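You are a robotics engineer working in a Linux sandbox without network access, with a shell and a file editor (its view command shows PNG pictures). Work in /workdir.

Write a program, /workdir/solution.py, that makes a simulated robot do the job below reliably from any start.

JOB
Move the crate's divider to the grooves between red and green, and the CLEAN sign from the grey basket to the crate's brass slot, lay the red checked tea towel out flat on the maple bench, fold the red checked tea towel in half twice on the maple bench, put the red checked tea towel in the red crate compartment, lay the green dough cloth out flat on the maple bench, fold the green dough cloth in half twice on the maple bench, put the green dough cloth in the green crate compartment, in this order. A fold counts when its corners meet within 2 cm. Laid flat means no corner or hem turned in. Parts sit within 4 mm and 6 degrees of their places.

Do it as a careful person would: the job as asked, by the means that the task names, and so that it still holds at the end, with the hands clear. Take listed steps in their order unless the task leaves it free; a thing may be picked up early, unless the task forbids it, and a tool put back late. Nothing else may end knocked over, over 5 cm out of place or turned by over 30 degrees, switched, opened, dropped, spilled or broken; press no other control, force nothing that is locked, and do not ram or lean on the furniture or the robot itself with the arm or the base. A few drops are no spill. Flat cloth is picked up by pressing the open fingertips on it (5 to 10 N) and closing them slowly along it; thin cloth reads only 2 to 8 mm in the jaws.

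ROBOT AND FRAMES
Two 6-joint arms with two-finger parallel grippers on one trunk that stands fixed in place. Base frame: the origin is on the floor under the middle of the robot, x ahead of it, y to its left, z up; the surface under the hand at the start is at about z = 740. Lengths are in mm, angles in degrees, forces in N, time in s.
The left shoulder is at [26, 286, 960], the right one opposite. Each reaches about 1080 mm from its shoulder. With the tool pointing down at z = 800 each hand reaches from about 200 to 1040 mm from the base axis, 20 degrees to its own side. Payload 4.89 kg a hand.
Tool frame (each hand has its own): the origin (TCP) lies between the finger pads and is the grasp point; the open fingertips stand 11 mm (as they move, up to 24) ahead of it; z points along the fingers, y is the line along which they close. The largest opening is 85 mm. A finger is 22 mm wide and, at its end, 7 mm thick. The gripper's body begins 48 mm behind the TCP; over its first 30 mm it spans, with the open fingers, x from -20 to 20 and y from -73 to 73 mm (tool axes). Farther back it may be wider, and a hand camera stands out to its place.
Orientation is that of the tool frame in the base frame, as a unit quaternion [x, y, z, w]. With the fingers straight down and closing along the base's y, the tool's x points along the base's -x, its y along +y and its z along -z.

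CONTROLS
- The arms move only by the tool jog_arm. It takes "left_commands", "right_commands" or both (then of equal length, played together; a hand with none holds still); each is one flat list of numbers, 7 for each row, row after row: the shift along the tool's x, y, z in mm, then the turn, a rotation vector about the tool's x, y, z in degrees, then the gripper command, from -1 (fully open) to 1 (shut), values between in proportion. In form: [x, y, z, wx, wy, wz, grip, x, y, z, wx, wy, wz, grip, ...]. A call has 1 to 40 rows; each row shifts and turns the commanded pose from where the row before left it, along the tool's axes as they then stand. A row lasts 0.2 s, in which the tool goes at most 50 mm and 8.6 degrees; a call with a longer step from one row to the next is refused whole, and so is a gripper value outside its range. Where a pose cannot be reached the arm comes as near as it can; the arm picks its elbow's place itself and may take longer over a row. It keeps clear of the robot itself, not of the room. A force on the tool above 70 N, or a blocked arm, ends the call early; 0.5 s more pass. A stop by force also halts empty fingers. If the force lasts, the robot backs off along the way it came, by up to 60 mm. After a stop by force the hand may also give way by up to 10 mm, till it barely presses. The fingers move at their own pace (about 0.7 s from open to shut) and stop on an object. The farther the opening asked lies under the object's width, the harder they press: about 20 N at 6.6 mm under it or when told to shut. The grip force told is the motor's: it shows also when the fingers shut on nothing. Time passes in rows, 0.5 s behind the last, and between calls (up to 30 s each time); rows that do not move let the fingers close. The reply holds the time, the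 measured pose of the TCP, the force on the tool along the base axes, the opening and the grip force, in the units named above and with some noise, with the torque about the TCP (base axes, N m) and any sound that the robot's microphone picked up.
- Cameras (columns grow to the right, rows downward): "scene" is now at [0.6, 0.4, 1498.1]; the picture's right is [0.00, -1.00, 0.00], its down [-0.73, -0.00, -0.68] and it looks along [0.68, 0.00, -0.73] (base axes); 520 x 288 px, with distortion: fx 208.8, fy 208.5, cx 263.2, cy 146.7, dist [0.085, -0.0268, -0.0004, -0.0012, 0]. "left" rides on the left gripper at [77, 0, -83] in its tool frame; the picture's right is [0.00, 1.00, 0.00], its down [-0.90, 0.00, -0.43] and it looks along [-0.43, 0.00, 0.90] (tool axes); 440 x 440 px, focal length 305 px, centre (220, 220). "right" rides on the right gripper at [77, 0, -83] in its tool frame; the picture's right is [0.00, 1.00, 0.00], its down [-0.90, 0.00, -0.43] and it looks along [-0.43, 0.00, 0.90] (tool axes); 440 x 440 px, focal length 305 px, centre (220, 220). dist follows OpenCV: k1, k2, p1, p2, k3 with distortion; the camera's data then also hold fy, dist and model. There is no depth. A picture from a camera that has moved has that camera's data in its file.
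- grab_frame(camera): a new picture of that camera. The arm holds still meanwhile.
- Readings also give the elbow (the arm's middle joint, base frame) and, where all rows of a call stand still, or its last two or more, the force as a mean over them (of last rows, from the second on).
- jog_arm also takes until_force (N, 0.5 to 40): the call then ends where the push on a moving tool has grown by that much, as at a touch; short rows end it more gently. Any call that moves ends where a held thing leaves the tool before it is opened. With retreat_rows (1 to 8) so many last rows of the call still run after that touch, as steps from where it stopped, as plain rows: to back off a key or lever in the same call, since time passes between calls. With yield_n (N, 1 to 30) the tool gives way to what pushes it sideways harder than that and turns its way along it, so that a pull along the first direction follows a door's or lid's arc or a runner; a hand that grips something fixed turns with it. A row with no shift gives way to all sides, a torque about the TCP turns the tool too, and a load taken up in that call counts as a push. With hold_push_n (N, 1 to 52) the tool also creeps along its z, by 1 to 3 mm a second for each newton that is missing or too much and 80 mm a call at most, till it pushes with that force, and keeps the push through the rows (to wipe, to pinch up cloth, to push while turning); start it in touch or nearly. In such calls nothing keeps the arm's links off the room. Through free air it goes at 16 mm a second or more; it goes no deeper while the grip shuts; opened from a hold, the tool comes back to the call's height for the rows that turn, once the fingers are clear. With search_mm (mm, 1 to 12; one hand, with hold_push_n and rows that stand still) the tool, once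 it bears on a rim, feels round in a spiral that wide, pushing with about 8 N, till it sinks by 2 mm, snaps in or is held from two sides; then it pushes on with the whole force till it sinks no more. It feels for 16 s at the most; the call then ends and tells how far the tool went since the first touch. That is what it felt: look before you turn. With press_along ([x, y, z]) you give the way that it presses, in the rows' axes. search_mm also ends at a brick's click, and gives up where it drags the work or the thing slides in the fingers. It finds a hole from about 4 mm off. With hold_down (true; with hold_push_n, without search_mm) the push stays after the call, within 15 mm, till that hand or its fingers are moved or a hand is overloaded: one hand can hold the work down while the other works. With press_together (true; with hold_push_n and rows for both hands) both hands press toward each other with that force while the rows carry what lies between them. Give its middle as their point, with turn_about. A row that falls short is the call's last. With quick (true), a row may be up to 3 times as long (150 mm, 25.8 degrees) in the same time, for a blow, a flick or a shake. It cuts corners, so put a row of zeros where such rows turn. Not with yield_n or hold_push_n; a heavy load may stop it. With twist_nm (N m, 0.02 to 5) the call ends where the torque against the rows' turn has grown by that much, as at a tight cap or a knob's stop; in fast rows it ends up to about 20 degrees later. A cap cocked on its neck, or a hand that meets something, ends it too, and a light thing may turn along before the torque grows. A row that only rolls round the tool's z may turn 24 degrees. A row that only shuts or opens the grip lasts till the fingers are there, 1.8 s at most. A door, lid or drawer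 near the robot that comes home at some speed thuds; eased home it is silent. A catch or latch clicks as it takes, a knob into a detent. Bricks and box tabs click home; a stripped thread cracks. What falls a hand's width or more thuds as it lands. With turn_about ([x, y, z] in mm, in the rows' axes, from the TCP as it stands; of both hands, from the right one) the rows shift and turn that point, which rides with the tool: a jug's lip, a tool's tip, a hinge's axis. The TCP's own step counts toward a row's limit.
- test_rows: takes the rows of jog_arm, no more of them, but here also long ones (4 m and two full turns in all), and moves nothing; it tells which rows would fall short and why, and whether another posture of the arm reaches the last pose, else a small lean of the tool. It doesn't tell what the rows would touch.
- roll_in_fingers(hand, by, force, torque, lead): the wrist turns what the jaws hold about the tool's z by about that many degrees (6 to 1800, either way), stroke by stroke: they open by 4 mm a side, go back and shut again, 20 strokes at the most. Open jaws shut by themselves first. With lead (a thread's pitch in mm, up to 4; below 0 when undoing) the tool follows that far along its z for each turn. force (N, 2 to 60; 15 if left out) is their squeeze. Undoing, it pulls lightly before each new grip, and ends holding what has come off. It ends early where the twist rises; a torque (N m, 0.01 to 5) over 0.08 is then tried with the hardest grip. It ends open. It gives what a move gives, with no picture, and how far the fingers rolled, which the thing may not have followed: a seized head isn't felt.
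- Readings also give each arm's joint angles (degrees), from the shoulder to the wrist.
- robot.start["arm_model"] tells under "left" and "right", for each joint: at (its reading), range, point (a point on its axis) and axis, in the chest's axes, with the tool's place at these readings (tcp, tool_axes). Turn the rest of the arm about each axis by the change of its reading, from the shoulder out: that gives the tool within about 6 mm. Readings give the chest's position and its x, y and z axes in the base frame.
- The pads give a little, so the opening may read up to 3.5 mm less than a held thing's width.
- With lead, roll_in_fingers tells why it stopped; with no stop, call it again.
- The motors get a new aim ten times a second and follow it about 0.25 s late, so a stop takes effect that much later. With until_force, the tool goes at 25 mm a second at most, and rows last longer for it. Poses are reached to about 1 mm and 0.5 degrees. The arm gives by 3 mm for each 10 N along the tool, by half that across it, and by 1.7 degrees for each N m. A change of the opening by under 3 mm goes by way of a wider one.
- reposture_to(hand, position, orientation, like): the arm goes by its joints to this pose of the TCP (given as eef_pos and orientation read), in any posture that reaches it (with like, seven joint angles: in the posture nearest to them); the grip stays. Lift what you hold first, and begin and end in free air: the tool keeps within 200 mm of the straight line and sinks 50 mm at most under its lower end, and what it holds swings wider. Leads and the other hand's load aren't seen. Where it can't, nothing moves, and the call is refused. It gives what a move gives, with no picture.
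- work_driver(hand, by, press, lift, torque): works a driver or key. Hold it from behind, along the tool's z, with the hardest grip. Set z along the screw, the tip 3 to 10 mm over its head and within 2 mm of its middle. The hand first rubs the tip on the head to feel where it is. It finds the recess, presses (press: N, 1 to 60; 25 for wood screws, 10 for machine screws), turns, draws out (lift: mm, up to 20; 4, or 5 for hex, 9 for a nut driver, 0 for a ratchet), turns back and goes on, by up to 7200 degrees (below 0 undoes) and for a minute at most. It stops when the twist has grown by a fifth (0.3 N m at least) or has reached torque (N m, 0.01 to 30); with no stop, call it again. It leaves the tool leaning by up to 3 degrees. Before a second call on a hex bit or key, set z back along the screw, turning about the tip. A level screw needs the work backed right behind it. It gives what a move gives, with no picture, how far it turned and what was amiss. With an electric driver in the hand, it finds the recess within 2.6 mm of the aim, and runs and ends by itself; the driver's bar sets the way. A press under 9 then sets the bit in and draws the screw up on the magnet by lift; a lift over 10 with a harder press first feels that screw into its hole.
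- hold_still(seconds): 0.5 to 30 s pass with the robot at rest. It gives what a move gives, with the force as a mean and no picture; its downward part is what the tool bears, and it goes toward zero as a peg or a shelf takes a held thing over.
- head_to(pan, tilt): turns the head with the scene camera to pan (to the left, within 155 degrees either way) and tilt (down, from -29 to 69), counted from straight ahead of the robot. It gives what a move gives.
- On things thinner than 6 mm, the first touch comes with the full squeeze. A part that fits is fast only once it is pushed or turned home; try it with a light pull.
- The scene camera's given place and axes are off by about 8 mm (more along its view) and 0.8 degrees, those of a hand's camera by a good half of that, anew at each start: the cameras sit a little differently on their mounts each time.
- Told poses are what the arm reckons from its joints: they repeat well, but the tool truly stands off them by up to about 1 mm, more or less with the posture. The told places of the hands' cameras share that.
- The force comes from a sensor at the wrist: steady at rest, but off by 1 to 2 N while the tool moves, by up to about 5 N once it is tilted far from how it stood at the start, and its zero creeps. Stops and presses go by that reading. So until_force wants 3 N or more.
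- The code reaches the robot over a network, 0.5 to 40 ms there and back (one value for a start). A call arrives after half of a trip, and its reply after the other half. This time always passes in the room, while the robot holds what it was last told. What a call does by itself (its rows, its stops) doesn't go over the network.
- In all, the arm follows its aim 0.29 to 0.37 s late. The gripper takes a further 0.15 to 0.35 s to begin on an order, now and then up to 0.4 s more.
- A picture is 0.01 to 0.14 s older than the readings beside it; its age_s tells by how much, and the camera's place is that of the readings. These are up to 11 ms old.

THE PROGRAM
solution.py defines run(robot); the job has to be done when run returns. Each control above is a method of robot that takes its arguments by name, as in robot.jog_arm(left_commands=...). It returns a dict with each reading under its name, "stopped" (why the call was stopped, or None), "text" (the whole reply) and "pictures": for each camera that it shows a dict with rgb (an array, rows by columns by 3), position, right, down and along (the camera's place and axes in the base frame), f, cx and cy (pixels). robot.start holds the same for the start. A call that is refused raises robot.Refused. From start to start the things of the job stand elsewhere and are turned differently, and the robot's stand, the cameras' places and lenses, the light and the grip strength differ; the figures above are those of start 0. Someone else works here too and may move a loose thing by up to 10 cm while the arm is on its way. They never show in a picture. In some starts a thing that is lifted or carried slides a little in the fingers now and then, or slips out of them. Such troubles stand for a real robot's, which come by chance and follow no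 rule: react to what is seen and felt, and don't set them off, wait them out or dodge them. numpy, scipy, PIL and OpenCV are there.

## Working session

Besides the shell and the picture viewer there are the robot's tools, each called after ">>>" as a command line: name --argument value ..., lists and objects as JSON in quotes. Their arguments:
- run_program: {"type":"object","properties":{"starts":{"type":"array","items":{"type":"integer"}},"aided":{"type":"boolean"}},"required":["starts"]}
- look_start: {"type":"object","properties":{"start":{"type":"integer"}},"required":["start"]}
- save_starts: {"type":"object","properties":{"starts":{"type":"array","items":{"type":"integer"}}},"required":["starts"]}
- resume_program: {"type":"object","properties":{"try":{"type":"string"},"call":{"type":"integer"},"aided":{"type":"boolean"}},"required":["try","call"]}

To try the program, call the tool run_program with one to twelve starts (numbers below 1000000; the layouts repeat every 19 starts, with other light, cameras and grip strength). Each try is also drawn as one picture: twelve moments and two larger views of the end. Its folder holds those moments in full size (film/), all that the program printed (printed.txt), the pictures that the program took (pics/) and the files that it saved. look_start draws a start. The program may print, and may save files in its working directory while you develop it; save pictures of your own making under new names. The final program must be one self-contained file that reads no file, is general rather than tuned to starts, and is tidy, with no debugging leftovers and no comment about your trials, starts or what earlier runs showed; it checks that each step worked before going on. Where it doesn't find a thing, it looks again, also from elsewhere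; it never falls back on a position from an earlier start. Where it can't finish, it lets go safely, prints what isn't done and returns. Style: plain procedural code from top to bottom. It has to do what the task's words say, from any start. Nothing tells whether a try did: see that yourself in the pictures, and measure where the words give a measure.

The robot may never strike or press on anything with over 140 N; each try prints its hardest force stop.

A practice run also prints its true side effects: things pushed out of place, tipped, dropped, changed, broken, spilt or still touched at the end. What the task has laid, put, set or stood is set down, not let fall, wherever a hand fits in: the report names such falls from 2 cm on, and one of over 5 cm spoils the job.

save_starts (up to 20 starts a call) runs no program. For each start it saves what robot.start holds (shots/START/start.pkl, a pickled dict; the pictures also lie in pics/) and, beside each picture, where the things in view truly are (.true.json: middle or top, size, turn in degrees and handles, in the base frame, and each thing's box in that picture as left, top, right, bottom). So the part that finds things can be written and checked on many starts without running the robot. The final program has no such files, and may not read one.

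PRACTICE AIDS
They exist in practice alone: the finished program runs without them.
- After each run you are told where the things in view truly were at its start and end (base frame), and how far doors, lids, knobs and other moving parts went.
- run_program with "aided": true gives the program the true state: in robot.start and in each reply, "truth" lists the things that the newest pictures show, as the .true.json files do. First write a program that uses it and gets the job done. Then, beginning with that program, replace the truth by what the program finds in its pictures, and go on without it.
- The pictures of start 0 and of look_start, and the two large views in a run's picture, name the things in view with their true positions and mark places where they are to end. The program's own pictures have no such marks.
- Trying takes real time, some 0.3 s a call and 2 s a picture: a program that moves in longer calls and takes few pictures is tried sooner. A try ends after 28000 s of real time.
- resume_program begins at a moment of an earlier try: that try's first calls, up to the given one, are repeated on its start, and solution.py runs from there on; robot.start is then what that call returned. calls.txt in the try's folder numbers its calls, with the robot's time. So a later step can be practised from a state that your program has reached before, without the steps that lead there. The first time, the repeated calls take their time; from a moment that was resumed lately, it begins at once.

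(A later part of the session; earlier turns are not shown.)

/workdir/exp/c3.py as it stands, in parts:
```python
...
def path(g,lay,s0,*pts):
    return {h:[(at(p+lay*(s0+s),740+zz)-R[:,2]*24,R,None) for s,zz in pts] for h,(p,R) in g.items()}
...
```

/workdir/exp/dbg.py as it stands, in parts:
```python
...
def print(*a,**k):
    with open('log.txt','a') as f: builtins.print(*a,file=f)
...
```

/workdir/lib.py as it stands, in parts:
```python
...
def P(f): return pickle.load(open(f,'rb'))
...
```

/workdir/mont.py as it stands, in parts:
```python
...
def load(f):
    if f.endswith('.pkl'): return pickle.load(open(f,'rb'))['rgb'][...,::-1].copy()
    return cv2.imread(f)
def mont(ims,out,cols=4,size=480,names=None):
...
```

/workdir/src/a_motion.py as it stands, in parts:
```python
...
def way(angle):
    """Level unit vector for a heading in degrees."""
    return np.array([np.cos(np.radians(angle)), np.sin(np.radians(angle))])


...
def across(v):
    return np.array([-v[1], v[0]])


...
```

```bash
cd /workdir; cat exp/c1.py exp/c2.py exp/c3.py; cat exp/e17.py; cat exp/e19.py
```

```text
def C(n='towel'): return np.array(T(n)['own_corners'])
def near_yaw(y,want): return y if abs(wrap(y-want))<=90 else wrap(y+180)
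def pinch2(g,w,z=740,steps=4,push=7,near=False):
    if near: move({h:[(at(p,815),R,w),(at(p,z+30),R,w)] for h,(p,R) in g.items()})
    else: move({h:[(at(pose(h)[0],max(pose(h)[0][2],870)),None,w),(at((pose(h)[0][:2]+p)/2,900),tool(-25 if h=='left' else 25),w),(at(p,860),R,w),(at(p,z+30),R,w)] for h,(p,R) in g.items()})
    rows=[[0.]*6+[grip_value(x)] for x in [w]*4+list(np.linspace(w,0,steps+1)[1:])+[0,0,0]]
    for h in g: state['width'][h]=0
    play({h:rows for h in g},hold_push_n=push)
    print('pinched',[(opening(h),state['reply'][h+'_gripper_force'],pose(h)[0][2]) for h in g])
def report(tag,n='towel'):
    c=C(n); t=T(n)
    print('==',tag,'t=%.0f real=%.0f'%(state['reply']['clock'],time.time()-D['t0']),'open',t['lies_open'],'top',t['top_z'],c.astype(int).tolist(),'sides',[round(gap(c[i],c[i-3])) for i in range(4)],'diag',round(gap(c[0],c[2])),round(gap(c[1],c[3])))
def overview(n='towel',z=1130):
    move({h:[(at(pose(h)[0],860),None,None)] for h in HANDS},speed=150); snap('left'); snap('right')
    c=T(n)['centre']
    move({'left':[(at((500,300),1000),tool(0),None)],'right':[(at((c[0]+50,c[1]),z),tool(0,-25),85)]}); snap('right')
def from_basket(x=720):
    b=T('basket'); u=way(b['yaw']+90); v=across(u); o=np.array(b['centre'][:2]); a=heading(u)
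    pl=o+u*40+v*90; pr=o+u*36-v*92
    pinch2({'left':(pl,tool(a-90)),'right':(pr,tool(a+90))},42,z=748,steps=8)
    y=-50
    def both(x,d,z): return {'left':[(at((x,y+d),z),tool(-90),None)],'right':[(at((x,y-d),z),tool(90),None)]}
    move({'left':[(at(pl,950),None,None),(at((600,330),1110),None,None)],'right':[(at(pr,950),None,None),(at((600,60),1110),None,None)]})
    move(both(x,160,1110)); move(both(x,168,1050))
    for d in range(174,200,4):
        move(both(x,d,1050),speed=50,rest=0)
        if force('right')[1]-force('left')[1]>2: break
    move(both(x,d-4,1010)); move(both(x-250,d-4,785),speed=150)
    set_jaws({'left':40,'right':40},rest=0); overview(); report('first')
def grasps(cl,cr,inward,V):
    e=unit(cl-cr); g={}
    for h,c,s in (('left',cl,-e),('right',cr,e)):
        p=c+s*V['side']+inward*V['perp']
        close=unit(inward*np.cos(np.radians(V['ang']))+s*np.sin(np.radians(V['ang'])))
        yaw=heading(close)+90
        yaw=near_yaw(yaw,heading(s)) if abs(abs(wrap(yaw-heading(s)))-90)>20 and abs(heading(s))<135 else near_yaw(yaw,-30 if h=='left' else 30)
        g[h]=(p,tool(yaw))
    return g
def release(V,hs=HANDS):
    if V['press']:
        rows=[[0.]*6+[grip_value(x)] for x in [0]*4+list(np.linspace(0,V['w'],4)[1:])]
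        for h in hs: state['width'][h]=V['w']
        play({h:rows for h in hs},hold_push_n=V['press'])
    else: set_jaws({h:V['w'] for h in hs},rest=1)
def fold(g,tg,V,zend=772):
    P={}
    for h in g:
        a,b=g[h][0],tg[h]; L=gap(a,b)
        P[h]=[(at(a+(b-a)*s,zend+L*z),None,None) for s,z in ((.07,.14),(.25,.33),(.5,.40),(.75,.31),(.93,.13),(1,.03),(1,0))]
    move(P,speed=130)
def edge_grips(cl,cr,inw,w=38,off=9,lat=14):
    e=unit(cl-cr); g={}
    for h,c,s in (('left',cl,-e),('right',cr,e)):
        yaw=heading(s) if abs(heading(s))<135 else heading(-s)
        g[h]=(c+s*lat+inw*(off+w/2),tool(yaw))
    return g
def pinch3(g,inw,w,steps=5,push=7,z=740):
    move({h:[(at(pose(h)[0],max(pose(h)[0][2],850)),None,w),(at((pose(h)[0][:2]+p)/2,900),tool(-25 if h=='left' else 25),w),(at(p,850),R,w),(at(p,z+31),R,w)] for h,(p,R) in g.items()})
    rows={}
    for h in g:
        d=g[h][1].T@at(inw*(w-3)/2/steps,0); state['width'][h]=0
        rows[h]=[[0]*6+[grip_value(w)]]*4+[[*d,0,0,0,grip_value(x)] for x in np.linspace(w,0,steps+1)[1:]]+[[0]*6+[1]]*5
    play(rows,hold_push_n=push)
    print('pinched',[(opening(h),state['reply'][h+'_gripper_force'],float(pose(h)[0][2])) for h in g])
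def drag(P,z=740,push=2):
    move({h:[(at(pose(h)[0],max(pose(h)[0][2],815)),None,None),(at(p,815),None,0),(at(p,z+29),None,0)] for h,(p,d) in P.items()})
    play({h:[[0]*6+[1]]*4+[[*(pose(h)[1].T@at(d/4,0)),0,0,0,1]]*4 for h,(p,d) in P.items()},hold_push_n=push)
    move({h:[(at(pose(h)[0],830),None,None)] for h in P},speed=150)
def make_flat():
    from_basket(730)
    c=C()[:,:2]; inw=across(unit(c[0]-c[3])); g=edge_grips(c[0],c[3],inw); pinch3(g,inw,38)
    d=gap(g['left'][0],g['right'][0])/2
    def both(*pts): return {h:[(at((x,-55+s*d),z),tool(-90*s),None) for x,z in pts] for h,s in (('left',1),('right',-1))}
    move(both((560,950),(470,1070)),speed=180)
    move(both((480,1020),(720,790),(750,775),(750,769)),speed=150)
    set_jaws({h:60 for h in HANDS},rest=0); overview(); report('flat')
def fold3(a,b,ta,tb,V,tag,z=740):
    w=V.get('w',38); inw=unit(ta+tb-a-b); g=edge_grips(a,b,inw,w); pinch3(g,inw,w,z=z,push=V.get('push',7)); report(tag+' pinched')
    t=edge_grips(ta,tb,-inw,w*2-2); P={}
    tl=V['tilt']; zend=z+24+V['h']
    for h in g:
        p,q=pose(h)[0][:2],t[h][0]; L=gap(p,q); P[h]=[]
        for s,zz,k in ((.1,.15,0),(.28,.33,0),(.5,.42,.3),(.72,.33,.7),(.9,.15,1),(1,0,1)):
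            R=turn(at(across(inw)*tl*k,0))@g[h][1]
            P[h].append((at(p+(q-p)*s,z+V['h']+L*zz)-R[:,2]*24,R,None))
    move({h:P[h][:5] for h in P},speed=130); snap('left'); snap('right'); snap('scene')
    move({h:P[h][5:] for h in P},speed=80); report(tag+' held'); snap('left'); snap('right')
    if V['fwd']: move({h:[(pose(h)[0]+turn(at(across(inw)*tl,0))@at(inw*V['fwd'],0),None,V['open'])] for h in g},speed=70,rest=1)
    else: set_jaws({h:V['open'] for h in g},rest=1)
    snap('left'); snap('right'); report(tag+' open')
    if V['sweep']: move({h:[(pose(h)[0]+at(inw*V['sweep'],0),None,None)] for h in g},speed=70)
    overview(z=1050); report(tag)
def pinch4(g,w,z=740,steps=5,push=7,shift=None):
    move({h:[(at(pose(h)[0],max(pose(h)[0][2],850)),None,w),(at((pose(h)[0][:2]+p)/2,900),tool(-25 if h=='left' else 25),w),(at(p,z)-R[:,2]*100,R,w),(at(p,z)-R[:,2]*33,R,w)] for h,(p,R) in g.items()})
    for k in range(4):
        rows={}
        for h in g:
            state['width'][h]=0; o=w if k==0 else opening(h); n=max(1,round(steps*max(opening(x) for x in g)/w))
            rows[h]=[[0]*6+[grip_value(o)]]*(4 if k==0 else 0)+[[0,0,0,0,0,0,grip_value(x)] for x in np.linspace(o,0,n+1)[1:]]+[[0]*6+[1]]*4
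        if not play(rows,hold_push_n=push): break
    print('pinched',[(opening(h),state['reply'][h+'_gripper_force'],float(pose(h)[0][2])) for h in g])
def fold_mid(g,lay,L,V,tag,n='towel',z=740):
    pinch4(g,V.get('w',38),z=z,push=V.get('push',7)); snap('left'); report(tag+' pinched',n)
    def P(*pts):
        out={}
        for h,(p,R0) in g.items():
            out[h]=[]
            for s,zz,tl in pts:
                R=turn(at(across(lay)*tl,0))@R0
                out[h].append((at(p+lay*s,740+zz)-R[:,2]*24,R,None))
        return out
    back=V.get('back',-L/2); t=V['tilt']
    move(P((0,L*.6,0),(back,L+10,0)),speed=130,rest=2); snap('scene'); report(tag+' hang',n)
    move(P((back+25,L-30,0),(back+L-10,30,t),(back+L+20,V['h'],t)),speed=120,rest=1); snap('left'); snap('right'); report(tag+' held',n)
    set_jaws({h:V['open'] for h in g},rest=1)
    move({h:[(pose(h)[0]-pose(h)[1][:,2]*50+at(lay*V.get('fwd',0),0),None,None),(at(pose(h)[0],860),g[h][1],None)] for h in g},speed=120)
    overview(n,z=1030); report(tag,n)
def squeeze(hs,w,steps,push,pre=4):
    for k in range(5):
        rows={}
        for h in hs:
            state['width'][h]=0; o=w if k==0 else opening(h); n=max(1,round(steps*max(opening(x) for x in hs)/w))
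            rows[h]=[[0]*6+[grip_value(o)]]*(pre if k==0 else 0)+[[0,0,0,0,0,0,grip_value(x)] for x in np.linspace(o,0,n+1)[1:]]+[[0]*6+[1]]*3
        if not play(rows,hold_push_n=push): break
    return k
def path(g,lay,s0,*pts):
    return {h:[(at(p+lay*(s0+s),740+zz)-R[:,2]*24,R,None) for s,zz in pts] for h,(p,R) in g.items()}
def flat_and_fold1():
    from_basket(730)
    c=C()[:,:2]; inw=across(unit(c[0]-c[3])); g=edge_grips(c[0],c[3],inw); pinch3(g,inw,38)
    d=gap(g['left'][0],g['right'][0])/2
    def both(*pts): return {h:[(at((x,-55+s*d),z),tool(-90*s),None) for x,z in pts] for h,s in (('left',1),('right',-1))}
    move(both((560,950),(470,1070)),speed=180)
    move(both((480,1020),(720,810),(755,795),(750,772)),speed=150)
    set_jaws({h:60 for h in HANDS},rest=0); overview(z=1080); report('flat')
    c=C()[:,:2]; a=(c[1]+c[2])/2; b=(c[0]+c[3])/2; e=unit(b-a); lay=across(e); L=209
    g={'left':(a+e*14,tool(heading(e))),'right':(b-e*14,tool(heading(e)))}; pinch4(g,38)
    move(path(g,lay,-.9*L,(L*.9,L*.6),(L*.5,L+10),(0,L+5)),speed=150,rest=2)
    move(path(g,lay,-.9*L,(25,L-30),(70,L-80),(80,L-45),(L+20,30),(L+40,14),(L+85,12)),speed=130)
    set_jaws({h:45 for h in g},rest=1); overview(z=1030); report('fold1')
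def spread(n='towel'):
    c=C(n); return round(max(gap(a,b) for a in c for b in c))
def one_hand(edge,out,w,depth,L,tag,yaw=None,push=8,h='right'):
    p=edge-out*(depth-w/2); R=tool(near_yaw(heading(out)+90,20) if yaw is None else yaw); g={h:(p,R)}
    move({h:[(at(p,850),R,w),(at(p,780),R,w)]})
    squeeze([h],w,8,push); snap(h); report(tag+' pinched'); print('##',opening(h),state['reply'][h+'_gripper_force'],spread())
    move(path(g,out,0,(-20,L*.45),(-L*.5,L*.85),(-L*.9,L+15)),speed=120,rest=2); snap(h); snap('left'); report(tag+' hang'); print('##',opening(h),spread())
    move(path(g,out,-.9*L,(25,L-40),(60,L-80),(L-30,30),(L,18)),speed=120); snap('left'); report(tag+' held')
    set_jaws({h:60},rest=1); move({h:[(at(pose(h)[0],860),None,None),(at(np.array(T('towel')['centre'][:2])+(50,0),960),tool(0,-25),85)]}); snap(h); report(tag); print('##',spread())
def gather(g,w0,w1,steps=6,push=7):
    for k in range(4):
        rows={}
        for h in g:
            state['width'][h]=w1; o=w0 if k==0 else opening(h); n=max(1,round(steps*(max(opening(x) for x in g)-w1)/(w0-w1)))
            rows[h]=[[0]*6+[grip_value(o)]]*(3 if k==0 else 0)+[[0,0,0,0,0,0,grip_value(x)] for x in np.linspace(o,w1,n+1)[1:]]+[[0]*6+[grip_value(w1)]]*2
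        if not play(rows,hold_push_n=push): break
def tips(w): return np.interp(w,[0,30,50,70,85],[24.1,23.7,21,16.3,10.7])
def under(edge,d,R,depth,z,w):
    low=R[:,1]*(-1 if R[2,1]>0 else 1)
    return at(edge+d*depth,740+z)-low*w/2-R[:,2]*tips(w)
def clamp(h,edge,d,side,tilt=50,depth=18,w=34,z=9,look=None):
    R=tool(heading(d)+side*90,tilt,heading(d))
    move({h:[(at(pose(h)[0],815),None,None),(under(edge,d,R,-25,60,w),R,w),(under(edge,d,R,-14,z,w),R,w)]}); snap(h)
    if look: snap(look)
    move({h:[(under(edge,d,R,depth,z,w),R,w)]},speed=60); snap(h)
    if look: snap(look)
    set_jaws({h:0},steps=3,rest=3); snap(h); print('## clamped',opening(h),state['reply'][h+'_gripper_force'])
    return R
def squeeze2(G,steps=6,push=7):
    """G: hand -> (w, total shift)"""
    for k in range(5):
        rows={}; n=max(1,round(steps*max(opening(h)/G[h][0] for h in G)))
        for h,(w,sh) in G.items():
            state['width'][h]=0; o=w if k==0 else opening(h); d=pose(h)[1].T@at(sh,0)*o/w/n
            rows[h]=[[0]*6+[grip_value(o)]]*(3 if k==0 else 0)+[[*d,0,0,0,grip_value(x)] for x in np.linspace(o,0,n+1)[1:]]+[[0]*6+[1]]*2
        if not play(rows,hold_push_n=push): break
    print('## squeezed',[(opening(h),state['reply'][h+'_gripper_force'],float(pose(h)[0][2])) for h in G])
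def kite(p,out,w,L,tag,h='right'):
    R=tool(heading(-out)); g={h:(p,R)}
    move({h:[(at(p,850),R,w),(at(p,748+tips(w)),R,w)]}); snap(h)
    squeeze2({h:(w,out*.5)},10,5); snap(h); report(tag+' pinched')
    move(path(g,out,0,(-20,L*.45),(-L*.5,L*.85),(-L*.9,L+15)),speed=120,rest=2); snap(h); snap('left'); report(tag+' hang'); print('##',opening(h),spread())
    move(path(g,out,-.9*L,(25,L-40),(60,L-80),(L-30,30),(L,12)),speed=120); snap('left'); report(tag+' held')
    move({h:[(pose(h)[0]+UP,None,60)]},rest=3); move({h:[(at(pose(h)[0],860),None,None),(at(np.array(T('towel')['centre'][:2])+(50,0),960),tool(0,-25),85)]}); snap(h); report(tag); print('##',spread())
def observer(h,target,head,dist=200,lean=70,zc=818):
    R=turn(UP*(head-90+25))@tool(0,lean,90); cam=at(np.array(target[:2])-way(head)*dist,zc)
    return cam-R@np.array([77,0,-83.]),R
def ramp(h,w0,w1,steps,push,pre=0,post=2):
    for k in range(5):
        o=w0 if k==0 else opening(h); n=max(1,round(steps*abs(o-w1)/abs(w0-w1))); state['width'][h]=w1
        ws=[o]*(pre if k==0 else 0)+list(np.linspace(o,w1,n+1)[1:])+[w1]*post
        if not play({h:[[.02*(-1)**i,0,0,0,0,0,grip_value(x)] for i,x in enumerate(ws)]},hold_push_n=push): break
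def ramps(hs,w0,w1,steps,push,pre=0,post=2):
    for k in range(5):
        o={h:w0 if k==0 else opening(h) for h in hs}; n=max(1,round(steps*max(abs(x-w1) for x in o.values())/abs(w0-w1))); rows={}
        for h in hs:
            state['width'][h]=w1
            ws=[o[h]]*(pre if k==0 else 0)+list(np.linspace(o[h],w1,n+1)[1:])+[w1]*post
            rows[h]=[[.15*(-1)**i,0,0,0,0,0,grip_value(x)] for i,x in enumerate(ws)]
        if not play(rows,hold_push_n=push): break
def tall(g,w2=62,mid=22,push=7,rate=4.5,look=None):
    move({h:[(at(p,830),R,85),(at(p,754+tips(85)),R,85)] for h,(p,R) in g.items()})
    if w2:
        ramps(g,85,mid,int((85-mid)/rate),push,pre=5)
        if look: snap(look)
        move({h:[(at(p,778),R,None),(at(p,779),R,w2),(at(p,778),R,w2),(at(p,779),R,w2),(at(p,750+tips(w2)),R,w2)] for h,(p,R) in g.items()})
        if look: snap(look)
    w=w2 or 85
    ramps(g,w,0,int(w/rate),push,pre=4,post=4)
    if look: snap(look)
    print('## tall',[(opening(h),state['reply'][h+'_gripper_force'],float(pose(h)[0][2])) for h in g])
def lpath(g,lay,s0,*pts):
    out={}
    for h,(p,R0) in g.items():
        out[h]=[]
        for s,zz,tl in pts:
            R=turn(at(across(lay)*tl,0))@R0
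            out[h].append((at(p+lay*(s0+s),740+zz)-R[:,2]*24,R,None))
    return out
def top_look(h='right'):
    c=T('towel')['centre']; move({'left':[(at(pose('left')[0],900),None,None),(at((500,300),1000),tool(0),None)],h:[(at(pose(h)[0],900),None,None),(at((c[0]+50,c[1]),960),tool(0,-25),85)]}); snap(h)
def flat0():
    from_basket(730)
    c=C()[:,:2]; inw=across(unit(c[0]-c[3])); g=edge_grips(c[0],c[3],inw); pinch3(g,inw,38)
    d=gap(g['left'][0],g['right'][0])/2
    def both(*pts): return {h:[(at((x,-55+s*d),z),tool(-90*s),None) for x,z in pts] for h,s in (('left',1),('right',-1))}
    move(both((560,950),(470,1070)),speed=180)
    move(both((480,1020),(720,810),(755,795),(750,772)),speed=150)
    set_jaws({h:60 for h in HANDS},rest=0); overview(z=1080); report('flat')
def fold1(H):
    c=C()[:,:2]; a=(c[1]+c[2])/2; b=(c[0]+c[3])/2; e=unit(b-a); lay=across(e); L=209
    g={'left':(a+e*14,tool(heading(e))),'right':(b-e*14,tool(heading(e)))}; pinch4(g,38)
    move(path(g,lay,-.9*L,(L*.9,L*.6),(L*.5,L+10),(0,L+5)),speed=150,rest=2)
    move(path(g,lay,-.9*L,(25,L-30),(70,L-80),(80,L-45),(L+30-H,H+10),(L+100-H,H),(L+100-H+(H-12)*.6,12)),speed=130)
    set_jaws({h:45 for h in g},rest=1); overview(z=1030); report('fold1')
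def fold2(bias,t0,H,push=7,w2=62,ins=20):
    c=C()[:,:2]; a=c.mean(0); e=across(unit(c[0]+c[3]-c[1]-c[2])); lay=across(e); a=a-lay*bias; b=a+e*203; L=105
    g={'left':(b-e*16,tool(heading(-e))),'right':(a+e*ins,tool(heading(e)))}
    move({h:[(at((pose(h)[0][:2]+q)/2,930),tool(0),85),(at(q,880),R,None)] for h,(q,R) in g.items()})
    tall(g,w2,push=push); snap('right'); report('pinched'); print('## asym',round(2*((C()[:,:2].mean(0)-pose('right')[0][:2])@-lay),1))
    move(lpath(g,lay,-L,(L,L*.5,0),(L*.5,L+20,t0/2),(0,L+20,t0)),speed=130,rest=2); print('##',opening('left'),opening('right'))
    move(lpath(g,lay,-L,(25,L-25,t0),(55,L-55,(t0+45)/2),(L+10,H+4,45),(L+60,H,45),(L+60+(H-18)*.4,18,45)),speed=110)
    move({h:[(pose(h)[0]+UP*8,None,30),(pose(h)[0]+UP*9,None,30),(pose(h)[0]+UP*10,None,30),(pose(h)[0]+UP*10-pose(h)[1][:,2]*30+at(lay*45,0),None,30),(at(pose(h)[0][:2]+lay*65,860),g[h][1],30)] for h in g},speed=100)
    top_look(); report('fold2'); print('## FOLD2',spread())
    return e,lay
def gfold(g,lay0,dest,rot,L,w1,w2,push,tag,t0=25,n='towel'):
    move({h:[(at((pose(h)[0][:2]+q)/2,930),tool(0),w1),(at(q,860),R,None),(at(q,754+tips(w1)),R,None)] for h,(q,R) in g.items()})
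    if w2:
        ramps(g,w1,22,int((w1-22)/4.5),push,pre=7)
        move({h:[(at(p,778),R,None),(at(p,779),R,w2),(at(p,778),R,w2),(at(p,779),R,w2),(at(p,748+tips(w2)),R,w2)] for h,(p,R) in g.items()})
    w=w2 or w1; ramps(g,w,0,int(w/(4.5 if w2 else 6)),push,pre=6,post=4)
    m=np.mean([p for p,R in g.values()],0)
    def P(*pts):
        out={h:[] for h in g}
        for k,s,zz,tl in pts:
            Q=turn(UP*rot*k); lay=Q[:2,:2]@lay0
            for h,(p,R0) in g.items():
                R=turn(at(across(lay)*tl,0))@Q@R0
                out[h].append((at(m+(dest-m)*k+Q[:2,:2]@(p-m)+lay*s,740+zz)-R[:,2]*24,R,None))
        return out
    S=-L-60; lay=turn(UP*rot)[:2,:2]@lay0
    move(P((0,0,L*.5,0),(0,0,L+20,0),(.5,S/2,L+25,t0/2),(1,S,L+20,t0)),speed=150,rest=2); print('##',opening('left'),opening('right'))
    move(P((1,S+25,L-25,t0),(1,S+55,L-55,(t0+45)/2),(1,-50,24,45),(1,0,18,45)),speed=120)
    move({h:[(pose(h)[0]+UP*8,None,30),(pose(h)[0]+UP*9,None,30),(pose(h)[0]+UP*10,None,30),(pose(h)[0]+UP*10-pose(h)[1][:,2]*30+at(lay*45,0),None,30),(at(pose(h)[0][:2]+lay*65,860),turn(UP*rot)@g[h][1],30)] for h in g},speed=100)
    top_look(); report(tag); return lay
def both_folds(b1=5,w1=70,b2=3,push=4):
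    c=C()[:,:2]; a=(c[1]+c[2])/2; b=(c[0]+c[3])/2; e=unit(b-a); lay=-across(e)
    g={'left':(a+e*15-lay*b1,tool(heading(e))),'right':(b-e*15-lay*b1,tool(heading(e)))}
    gfold(g,lay,np.array([600,-130.]),-45,212-w1/2,w1,0,6,'fold1')
    c=C()[:,:2]; lay=unit(c[1]+c[2]-c[0]-c[3]); e=across(lay); a=c.mean(0)-lay*b2
    g={'left':(a+e*20,tool(heading(e))),'right':(a+e*187,tool(heading(-e)))}
    lay=gfold(g,lay,np.array([560,-60.]),45,105,85,62,push,'fold2'); print('## FOLD2',spread())
    return across(lay),lay
def gfold2(g,lay0,dest,rot,L,two,push,tag,t0=25,t1=45,drag=60,stretch=0):
    w1=85 if two else 38
    move({h:[(at((pose(h)[0][:2]+q)/2,930),tool(0),w1),(at(q,860),R,None),(at(q,(754 if two else 748)+tips(w1)),R,None)] for h,(q,R) in g.items()})
    if two:
        ramps(g,85,22,14,push,pre=7)
        move({h:[(at(p,778),R,None),(at(p,779),R,two),(at(p,778),R,two),(at(p,779),R,two),(at(p,747+tips(two)),R,two)] for h,(p,R) in g.items()})
        ramps(g,two,0,int(two/4.5),push,pre=6,post=4)
    else: ramps(g,38,0,5,7,pre=4,post=4)
    m=np.mean([p for p,R in g.values()],0)
    def P(*pts):
        out={h:[] for h in g}
        for k,s,zz,tl in pts:
            Q=turn(UP*rot*k); lay=Q[:2,:2]@lay0
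            for h,(p,R0) in g.items():
                R=turn(at(across(lay)*tl,0))@Q@R0
                out[h].append((at(m+(dest-m)*k+Q[:2,:2]@(p-m+unit(p-m)*stretch/2)+lay*s,740+zz)-R[:,2]*24,R,None))
        return out
    S=-L-drag; lay=turn(UP*rot)[:2,:2]@lay0; H=18 if two else 12
    move(P((0,0,L*.5,0),(0,0,L+20,0),(.5,S/2,L+25,t0/2),(1,S,L+15,t0)),speed=150,rest=4); print('##',opening('left'),opening('right'))
    move(P((1,S+25,L-25,t0),(1,S+55,L-55,(t0+t1)/2),(1,10-drag,H+8,t1),(1,30-drag,H,t1),(1,0,H,t1)),speed=120)
    if t1: move({h:[(pose(h)[0]+UP*8,None,30),(pose(h)[0]+UP*9,None,30),(pose(h)[0]+UP*10,None,30),(pose(h)[0]+UP*10-pose(h)[1][:,2]*30+at(lay*45,0),None,30),(at(pose(h)[0][:2]+lay*65,860),turn(UP*rot)@g[h][1],30)] for h in g},speed=100)
    else: set_jaws({h:45 for h in g},rest=1)
    top_look(); report(tag); return lay
def packet():
    c=C()[:,:2].mean(0); q=np.array(T('towel')['corners'])[:,:2]; k=int(np.argmin([gap(c,x) for x in q]))
    a,b=sorted([q[k-1],q[k-3]],key=lambda x:gap(x,c)); ey=unit(b-q[k]+q[k-2]-a); ex=across(ey)*np.sign(across(ey)@(a-c))
    return c,ex,ey   # ex: C->M, ey: C->M13
def carry(edge,out,tw,off,L,tag,h='right',push=5):
    p=edge-out*(tw/2+off); R=tool(near_yaw(heading(out)+90,10)); g={h:(p,R)}; L=L-tw-off
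    move({h:[(at(p,830),R,tw),(at(p,760+tips(tw)),R,tw)]})
    ramps(g,tw,0,int(tw/4),push,pre=8,post=4); snap(h); s=spread()
    move(path(g,out,-L,(L-20,L*.4),(L*.5,L),(0,L+40)),speed=120,rest=3); snap(h); print('##',opening(h),s,spread())
    move(path(g,out,-L,(25,L-10),(55,L-45),(L-5,40),(L+10,25),(L+5,12)),speed=110)
    move({h:[(pose(h)[0]+at(out*k*3,1),None,k*12) for k in range(1,6)]},rest=2)
    top_look(); report(tag); print('## MOVED',spread())
def run(robot):
    robot=dwake(robot); D['verbose']=False; v=variant()
    H1=(40,70)[v%2]; H2=(20,45)[v//2%2]; push=(4,7,12)[v//4]; tw,off=((85,-6),(68,-6),(85,18))[v%3]; lat=(70,58)[v//3%2]
    print('V',v,'H',H1,H2,'push',push,'T',tw,off,lat)
    flat0(); fold1(H1); e,lay=fold2(3,25,H2,push)
    c=C()[:,:2]; h='right'; p=c.mean(0)+lay*lat+e*(203-tw/2-off); R=tool(heading(-lay)); g={h:(p,R)}; L=210-tw-off
    move({h:[(at(p,830),R,tw),(at(p,762+tips(tw)),R,tw)]}); snap(h)
    ramps(g,tw,0,int(tw/4),7,pre=6,post=4); snap(h); report('tpinched'); print('##',opening(h),state['reply'][h+'_gripper_force'],spread())
    move(path(g,e,-L,(L,L*.4),(L*.5,L+10),(0,L+30)),speed=120,rest=2); snap(h); report('thang'); print('##',opening(h),spread())
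    move(path(g,e,-L,(25,L-20),(60,L-60),(L+5,45),(L+15,30),(L+5,12)),speed=110); snap(h); report('theld')
    move({h:[(pose(h)[0]+at(e*k*3,1),None,k*12) for k in range(1,6)]},rest=2)
    top_look(); report('tdone'); print('## MOVED',spread())
def run(robot):
    robot=dwake(robot); D['verbose']=False; v=variant()
    t1=(0,45)[v%2]; drag=(70,150)[v//2%2]; st=(0,4,8)[v//4]
    print('V',v,'t',t1,'drag',drag,'st',st,'kind',v%3)
    flat0()
    c=C()[:,:2]; a=(c[1]+c[2])/2; b=(c[0]+c[3])/2; e=unit(b-a); lay=-across(e)
    g={'left':(a+e*14,tool(heading(e))),'right':(b-e*14,tool(heading(e)))}
    gfold2(g,lay,np.array([580,-190.]),-45,192,0,7,'fold1',t1/2,t1,drag,st)
    c=C()[:,:2]; lay=unit(c[1]+c[2]-c[0]-c[3]); e=across(lay); a=c.mean(0)-lay*3
    g={'left':(a+e*20,tool(heading(e))),'right':(a+e*187,tool(heading(-e)))}
    gfold2(g,lay,np.array([560,-60.]),45,105,62,4.5,'fold2',stretch=st/2); print('## FOLD2',spread())
    for k in (0,1):
        c,ex,ey=packet(); M=c+ex*146
        if v%3==0: carry(M,unit(ex*149-ey*210),85,-2,255,'t%d'%k)
        elif v%3==1: carry(M+ey*60,ex,80,-6,175,'t%d'%k)
        else: carry(c+ex*95,-ey,85,-6,215,'t%d'%k)
```

```bash
cd /workdir
cat mont.py; python3 - <<'E'
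import json,glob
t=json.load(open(glob.glob('shots/0/pics/*scene*.true.json')[0]))
print(json.dumps(t)[:3500])
E
ls shots/0 shots/0/pics; du -sh runs; df -h . | tail -1
```

```text
import sys,pickle,cv2,numpy as np,os
def load(f):
    if f.endswith('.pkl'): return pickle.load(open(f,'rb'))['rgb'][...,::-1].copy()
    return cv2.imread(f)
def mont(ims,out,cols=4,size=480,names=None):
    T=[]
    for i,im in enumerate(ims):
        s=size/max(im.shape[:2]); im=cv2.resize(im,None,fx=s,fy=s,interpolation=cv2.INTER_CUBIC if s>1 else cv2.INTER_AREA)
        if im.ndim==2: im=cv2.cvtColor(im,cv2.COLOR_GRAY2BGR)
        if names:
            cv2.putText(im,names[i],(3,15),0,.5,(0,0,0),3);cv2.putText(im,names[i],(3,15),0,.5,(255,255,0),1)
        T.append(im)
    H=max(t.shape[0] for t in T); W=max(t.shape[1] for t in T)
    T=[np.pad(t,((0,H-t.shape[0]),(0,W-t.shape[1]),(0,0))) for t in T]
    cols=min(cols,len(T))
    while len(T)%cols: T.append(np.zeros_like(T[0]))
    cv2.imwrite(out,np.vstack([np.hstack(T[i:i+cols]) for i in range(0,len(T),cols)]))
if __name__=='__main__':
    fs=sys.argv[3:]
    mont([load(f) for f in fs],'/workdir/v/m.png',int(sys.argv[1]),int(sys.argv[2]),[os.path.basename(f)[:-4] for f in fs])
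{"time_s": 0.0, "things": [{"name": "linen crate", "centre": [734.0, -473.0, 765.0], "size": [258.0, 401.0, 50.0], "yaw": 109.0, "tilt": 0, "foot_top_z": [740.0, 790.0], "box": [316, 112, 419, 185]}, {"name": "crate divider", "centre": [576.0, -529.0, 779.0], "size": [241.0, 6.0, 66.0], "yaw": 109.0, "tilt": 0, "foot_top_z": [746.0, 812.0], "box": [362, 155, 411, 175]}, {"name": "clean sign", "centre": [436.0, 289.0, 781.0], "size": [60.0, 4.0, 70.0], "yaw": -86.0, "tilt": 0, "foot_top_z": [746.0, 816.0], "box": [177, 187, 197, 195]}, {"name": "red checked tea towel", "centre": [717.0, 308.0, 759.0], "corners": [[613.0, 412.0, 768.0], [642.0, 201.0, 750.0], [811.0, 207.0, 749.0], [808.0, 422.0, 746.0]], "top_z": 796.0, "own_corners": [[808.0, 422.0, 746.0], [613.0, 412.0, 768.0], [653.0, 195.0, 747.0], [811.0, 207.0, 749.0]], "lies_open": 0.32, "box": [171, 129, 224, 163]}, {"name": "maple bench", "top": [810.0, -10.0, 740.0], "size": [1360.0, 830.0], "yaw": 90.0}, {"name": "red crate compartment", "top": [641.0, -506.0, 746.0], "size": [244.0, 190.0], "yaw": 109.0}, {"name": "green dough cloth", "centre": [545.0, 298.0, 758.0], "corners": [[445.0, 386.0, 753.0], [459.0, 193.0, 745.0], [645.0, 208.0, 745.0], [617.0, 385.0, 767.0]], "top_z": 798.0, "own_corners": [[617.0, 385.0, 767.0], [445.0, 386.0, 753.0], [459.0, 193.0, 745.0], [645.0, 208.0, 745.0]], "lies_open": 0.45, "box": [168, 154, 219, 190]}, {"name": "green crate compartment", "top": [827.0, -440.0, 746.0], "size": [244.0, 166.0], "yaw": 109.0}, {"name": "grey wash basket", "centre": [629.0, 302.0, 767.0], "size": [235.0, 397.0, 55.0], "yaw": -86.0, "tilt": 0, "foot_top_z": [740.0, 795.0], "box": [157, 123, 224, 200]}]}
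shots/0:
pics
start.pkl

shots/0/pics:
000_left.json
000_left.png
000_left.true.json
000_right.json
000_right.png
000_right.true.json
000_scene.json
000_scene.png
000_scene.true.json
2.8G	runs
/dev/vda        252G  4.2G   77G   6% /
```

View /workdir/start0/pics/000_scene.png

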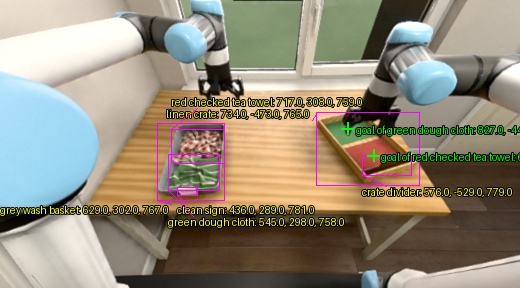

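```bash
cd /workdir; cat > lay.py <<'E'
exec(open('/workdir/lib.py').read())
def layout(s):
    d={}
    for f in glob.glob('/workdir/shots/%d/pics/*.true.json'%s):
        for t in json.load(open(f))['things']: d[t['name']]=t
    return d
def rect(c,size,yaw):
    u=way(yaw); v=across(u); c=np.array(c[:2]); return np.array([c+u*a*size[0]/2+v*b*size[1]/2 for a,b in((1,1),(-1,1),(-1,-1),(1,-1))])
K=.25
def px(p): p=np.array(p,float); return np.stack([(900-p[...,1])*K,(1400-p[...,0])*K],-1).astype(np.int32)
def draw(s):
    d=layout(s); im=np.full((int(1400*K),int(1650*K),3),255,np.uint8)
    b=d['maple bench']; cv2.fillPoly(im,[px(rect(b['top'],b['size'],b['yaw']))],(170,220,245))
    for n,col in(('grey wash basket',(130,130,130)),('linen crate',(30,90,140)),('red crate compartment',(40,40,200)),('green crate compartment',(40,160,40)),('clean sign',(255,0,0))):
        t=d[n]; cv2.fillPoly(im,[px(rect(t.get('centre',t.get('top')),np.maximum(t['size'][:2],12),t['yaw']))],col)
    for y in(420,-420): cv2.circle(im,tuple(px((60,y)).tolist()),int(925*K),(200,120,0) if y>0 else (0,120,200),1); cv2.circle(im,tuple(px((60,y)).tolist()),5,(0,0,0),-1)
    return im
if __name__=='__main__':
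    mont([draw(s) for s in range(19)],'v/m.png',5,400,[str(s) for s in range(19)])
    for s in range(19):
        d=layout(s); print(s,d['maple bench']['top'][:2],d['maple bench']['yaw'],'B',d['grey wash basket']['centre'][:2],d['grey wash basket']['yaw'],'C',d['linen crate']['centre'][:2],d['linen crate']['yaw'])
E
python3 lay.py
```

```text
0 [810.0, -10.0] 90.0 B [629.0, 302.0] -86.0 C [734.0, -473.0] 109.0
1 [810.0, 190.0] 90.0 B [623.0, 478.0] -89.0 C [664.0, -253.0] -59.0
2 [810.0, -10.0] 90.0 B [625.0, 256.0] -87.0 C [693.0, -387.0] -163.0
3 [760.0, 40.0] 90.0 B [576.0, 361.0] -102.0 C [657.0, -360.0] 56.0
4 [810.0, 190.0] 90.0 B [618.0, 507.0] -92.0 C [749.0, -103.0] -85.0
5 [760.0, 140.0] 90.0 B [583.0, 400.0] -92.0 C [684.0, -294.0] 127.0
6 [710.0, 90.0] 90.0 B [529.0, 370.0] -89.0 C [594.0, -353.0] 48.0
7 [860.0, 140.0] 90.0 B [675.0, 480.0] -100.0 C [923.0, -213.0] 121.0
8 [760.0, 90.0] 90.0 B [569.0, 359.0] -93.0 C [578.0, -307.0] 105.0
9 [860.0, 190.0] 90.0 B [682.0, 489.0] -95.0 C [706.0, -254.0] 87.0
10 [810.0, 140.0] 90.0 B [623.0, 433.0] -96.0 C [685.0, -289.0] 82.0
11 [810.0, 90.0] 90.0 B [623.0, 419.0] -100.0 C [943.0, -299.0] -144.0
12 [710.0, 90.0] 90.0 B [532.0, 388.0] -89.0 C [649.0, -293.0] 174.0
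13 [810.0, -10.0] 90.0 B [629.0, 326.0] -79.0 C [796.0, -393.0] -151.0
14 [810.0, -10.0] 90.0 B [626.0, 312.0] -84.0 C [710.0, -444.0] 124.0
15 [910.0, 90.0] 90.0 B [724.0, 378.0] -86.0 C [879.0, -377.0] 10.0
16 [710.0, -10.0] 90.0 B [523.0, 241.0] -84.0 C [502.0, -292.0] -90.0
17 [810.0, 90.0] 90.0 B [619.0, 348.0] -93.0 C [724.0, -281.0] 57.0
18 [860.0, 40.0] 90.0 B [681.0, 293.0] -88.0 C [765.0, -359.0] -51.0
```

View /workdir/v/m.png

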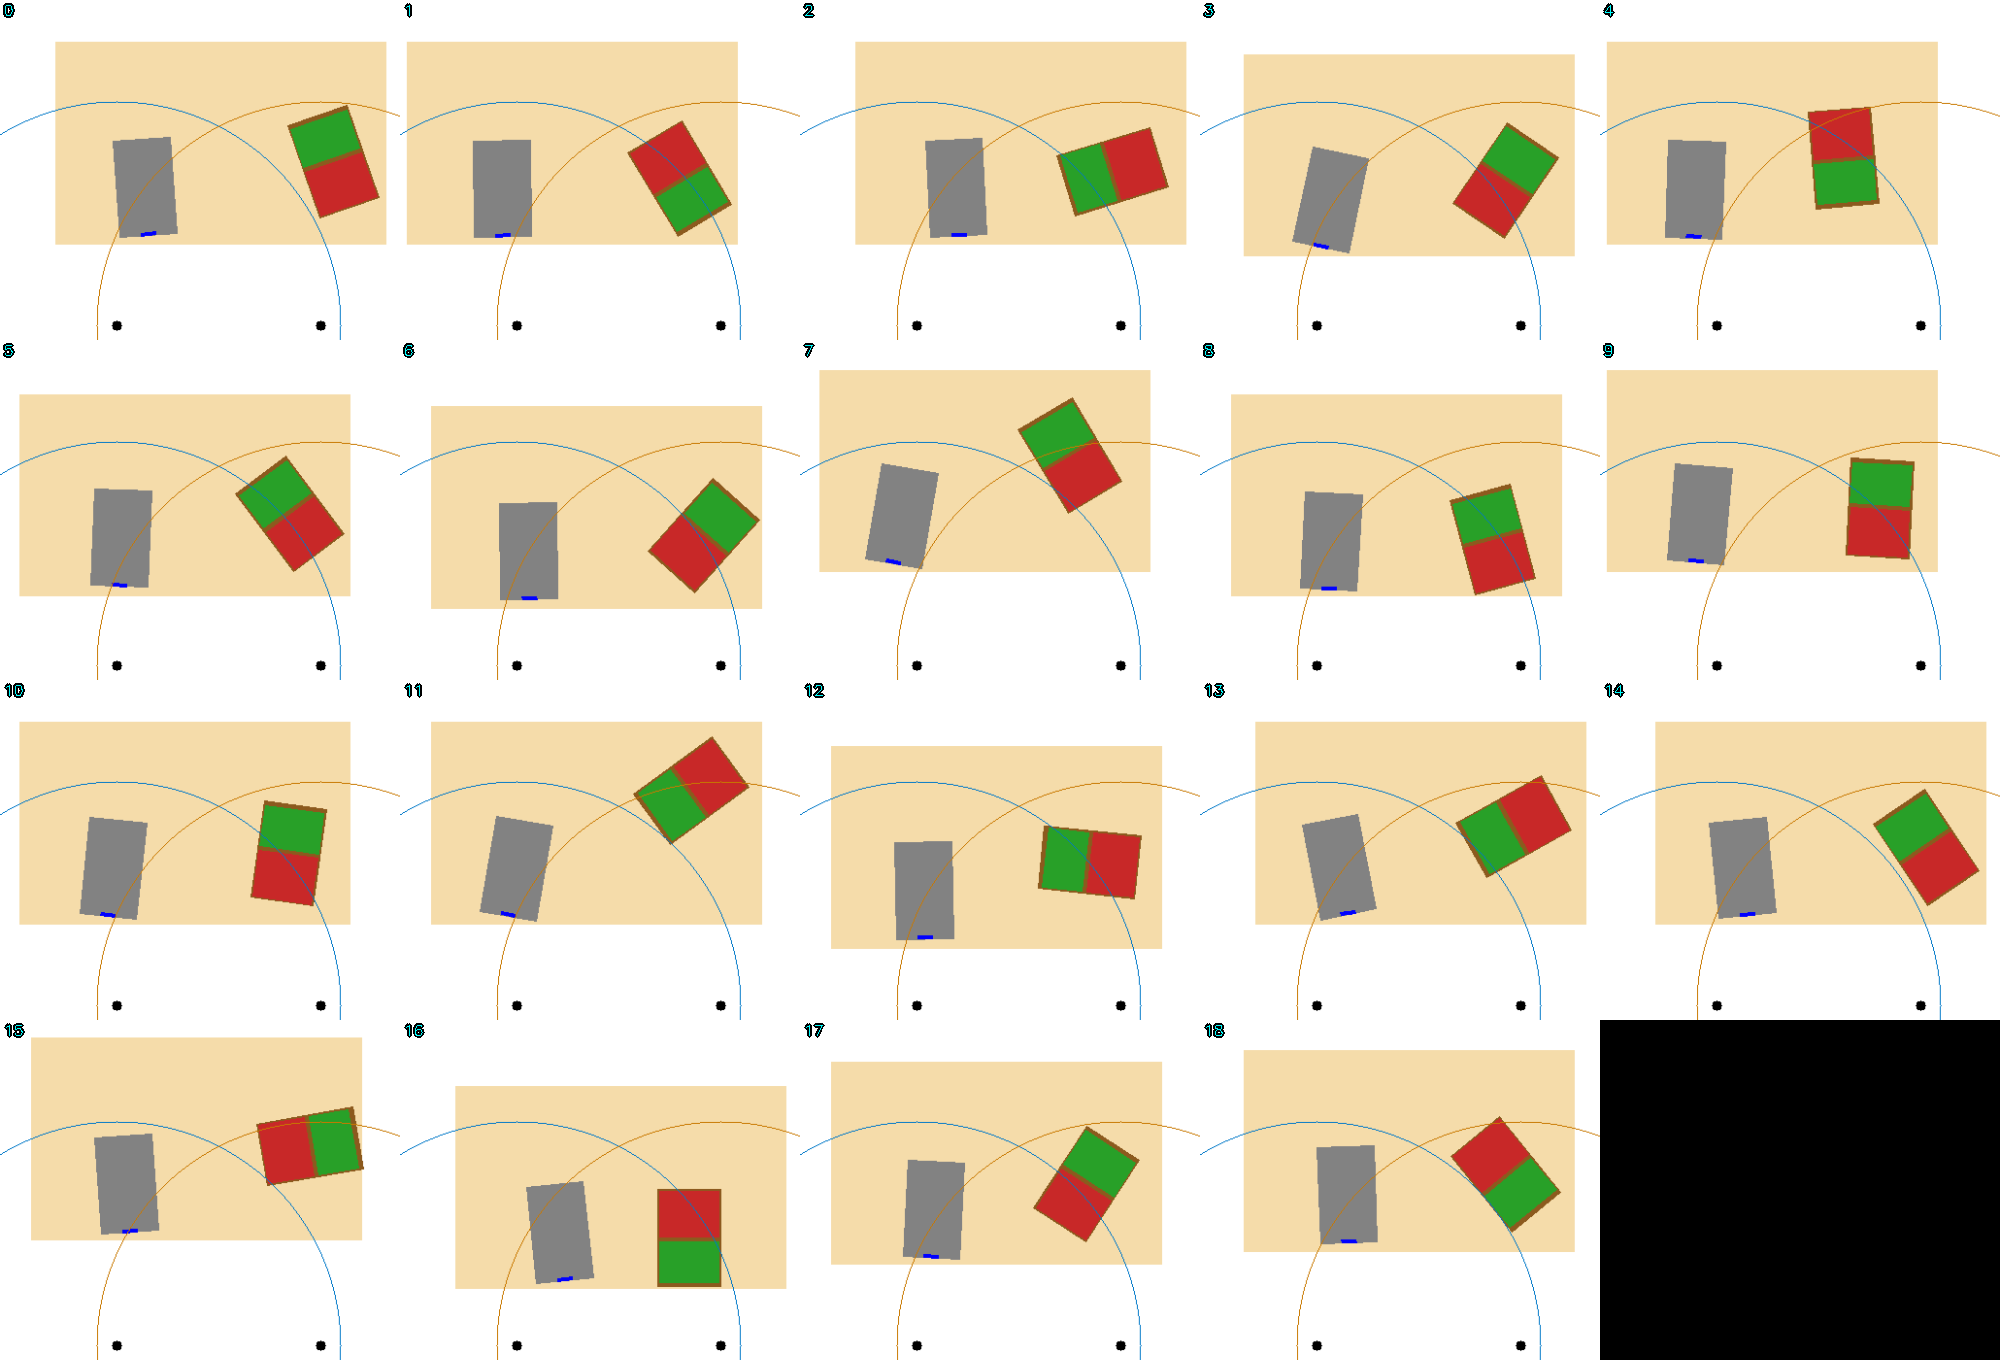

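```bash
cd /workdir; python3 - <<'E'
exec(open('lib.py').read())
for d in sorted(glob.glob('runs/025_*')):
    out=[]
    for f in sorted(glob.glob(d+'/p*.pkl')):
        for t in P(f)['truth']:
            if t['name'] in('grey wash basket','linen crate'):
                s=(t['name'][0],t['centre'][:2],t['yaw'])
                if s not in out: out.append(s)
    print(d,out)
E
ls runs | head -8; ls runs/001* runs/002*
```

```text
runs/025_start0 [('l', [734.0, -473.0], 109.0), ('g', [629.0, 302.0], -86.0)]
runs/025_start114 [('l', [734.0, -473.0], 109.0), ('g', [629.0, 302.0], -86.0)]
runs/025_start133 [('l', [734.0, -473.0], 109.0), ('g', [629.0, 302.0], -86.0)]
runs/025_start152 [('l', [734.0, -473.0], 109.0), ('g', [629.0, 302.0], -86.0)]
runs/025_start171 [('l', [734.0, -473.0], 109.0), ('g', [629.0, 302.0], -86.0)]
runs/025_start19 [('l', [734.0, -473.0], 109.0), ('g', [629.0, 302.0], -86.0)]
runs/025_start190 [('l', [734.0, -473.0], 109.0), ('g', [629.0, 302.0], -86.0)]
runs/025_start209 [('l', [734.0, -473.0], 109.0), ('g', [629.0, 302.0], -86.0)]
runs/025_start38 [('l', [734.0, -473.0], 109.0), ('g', [629.0, 302.0], -86.0)]
runs/025_start57 [('l', [734.0, -473.0], 109.0), ('g', [629.0, 302.0], -86.0)]
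runs/025_start76 [('l', [734.0, -473.0], 109.0), ('g', [629.0, 302.0], -86.0)]
runs/025_start95 [('l', [734.0, -473.0], 109.0), ('g', [629.0, 302.0], -86.0)]
002_start0
003_start0
004_start0
005_start0
007_start0
007_start114
007_start133
007_start19
runs/002_start0:
calls.txt
film
film.png
p001_left.pkl
p002_right.pkl
p003_left.pkl
p004_right.pkl
p005_left.pkl
p006_right.pkl
p007_left.pkl
p008_right.pkl
p009_right.pkl
p010_right.pkl
p011_scene.pkl
pics
printed.txt
solution.pyls: cannot access 'runs/001*': No such file or directory
```

```bash
cd /workdir; python3 mont.py 4 480 runs/002_start0/p0*.pkl $(ls runs/025_start209/p*.pkl | head -1); head -8 runs/025_start209/log.txt | cut -c1-250; python3 - <<'E'
exec(open('lib.py').read())
for f in sorted(glob.glob('runs/002_start0/p*.pkl')):
    p=P(f); print(f[-14:],np.array(p['position']),np.array(p['along'])*10)
E
```

```text
V 11 H 70 45 push 12 T 85 18 58
pinched [(6.8, 4.0, np.float64(770.2)), (5.7, 2.7, np.float64(770.9))]
  #3 jog 11r 7s t=17 l [664.2, 397.3, 828.9] F[0.0, 2.0, -1.0] o0.0 g21.4 r [673.8, 213.2, 826.9] F[1.3, -0.4, -1.7] o2.4 g29.0 stopped in row 4 (left hand): the held thing left the tool; the comman 
== first t=36 real=113 open 0.39 top 779.0 [[820, -125, 741], [642, -136, 741], [480, -260, 741], [694, -244, 742]] sides [178, 204, 215, 173] diag 366 120
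pinched [(0.0, 1.0, 765.5), (5.1, 28.7, 767.9)]
== flat t=60 real=170 open 0.28 top 794.0 [[609, -115, 742], [608, -65, 741], [535, -193, 741], [749, -141, 742]] sides [50, 147, 220, 142] diag 108 160
pinched [(0.0, 23.3, 829.2), (0.0, 23.5, 816.4)]
  #33 jog 14r 1s t=69 l [573.2, -72.9, 829.2] F[-1.1, -0.2, 0.9] o0.0 g23.4 r [671.1, -128.8, 816.4] F[-0.2, 0.0, 0.4] o0.0 g23.1 stopped in row 1 (left hand): the arm was blocked (arm near the other  ['left hand out of reach, approached as far as th
/p001_left.pkl [288.4 279.2 956.6] [ 6.4  0.4 -7.7]
p002_right.pkl [ 733.6 -473.3 1199.1] [  0.   0. -10.]
/p003_left.pkl [436.  288.7 989.6] [ -0.   0. -10.]
p004_right.pkl [ 925.9 -406.5  979.5] [ -0.1   0.  -10. ]
/p005_left.pkl [445.3 173.5 953.6] [-0.5  5.7 -8.2]
p006_right.pkl [1008.  -482.9  964. ] [-3.8  3.5 -8.6]
/p007_left.pkl [ 629.4  300.2 1179.6] [ -0.  -0. -10.]
p008_right.pkl [ 736.  -451.1  940.5] [-1.2  5.  -8.6]
p009_right.pkl [ 413.8 -533.1 1020.7] [ 5.2  0.9 -8.5]
p010_right.pkl [ 700.1 -329.9  951.7] [  0.5  -0.6 -10. ]
p011_scene.pkl [   0.5    0.3 1498.1] [ 6.8  0.  -7.3]
```

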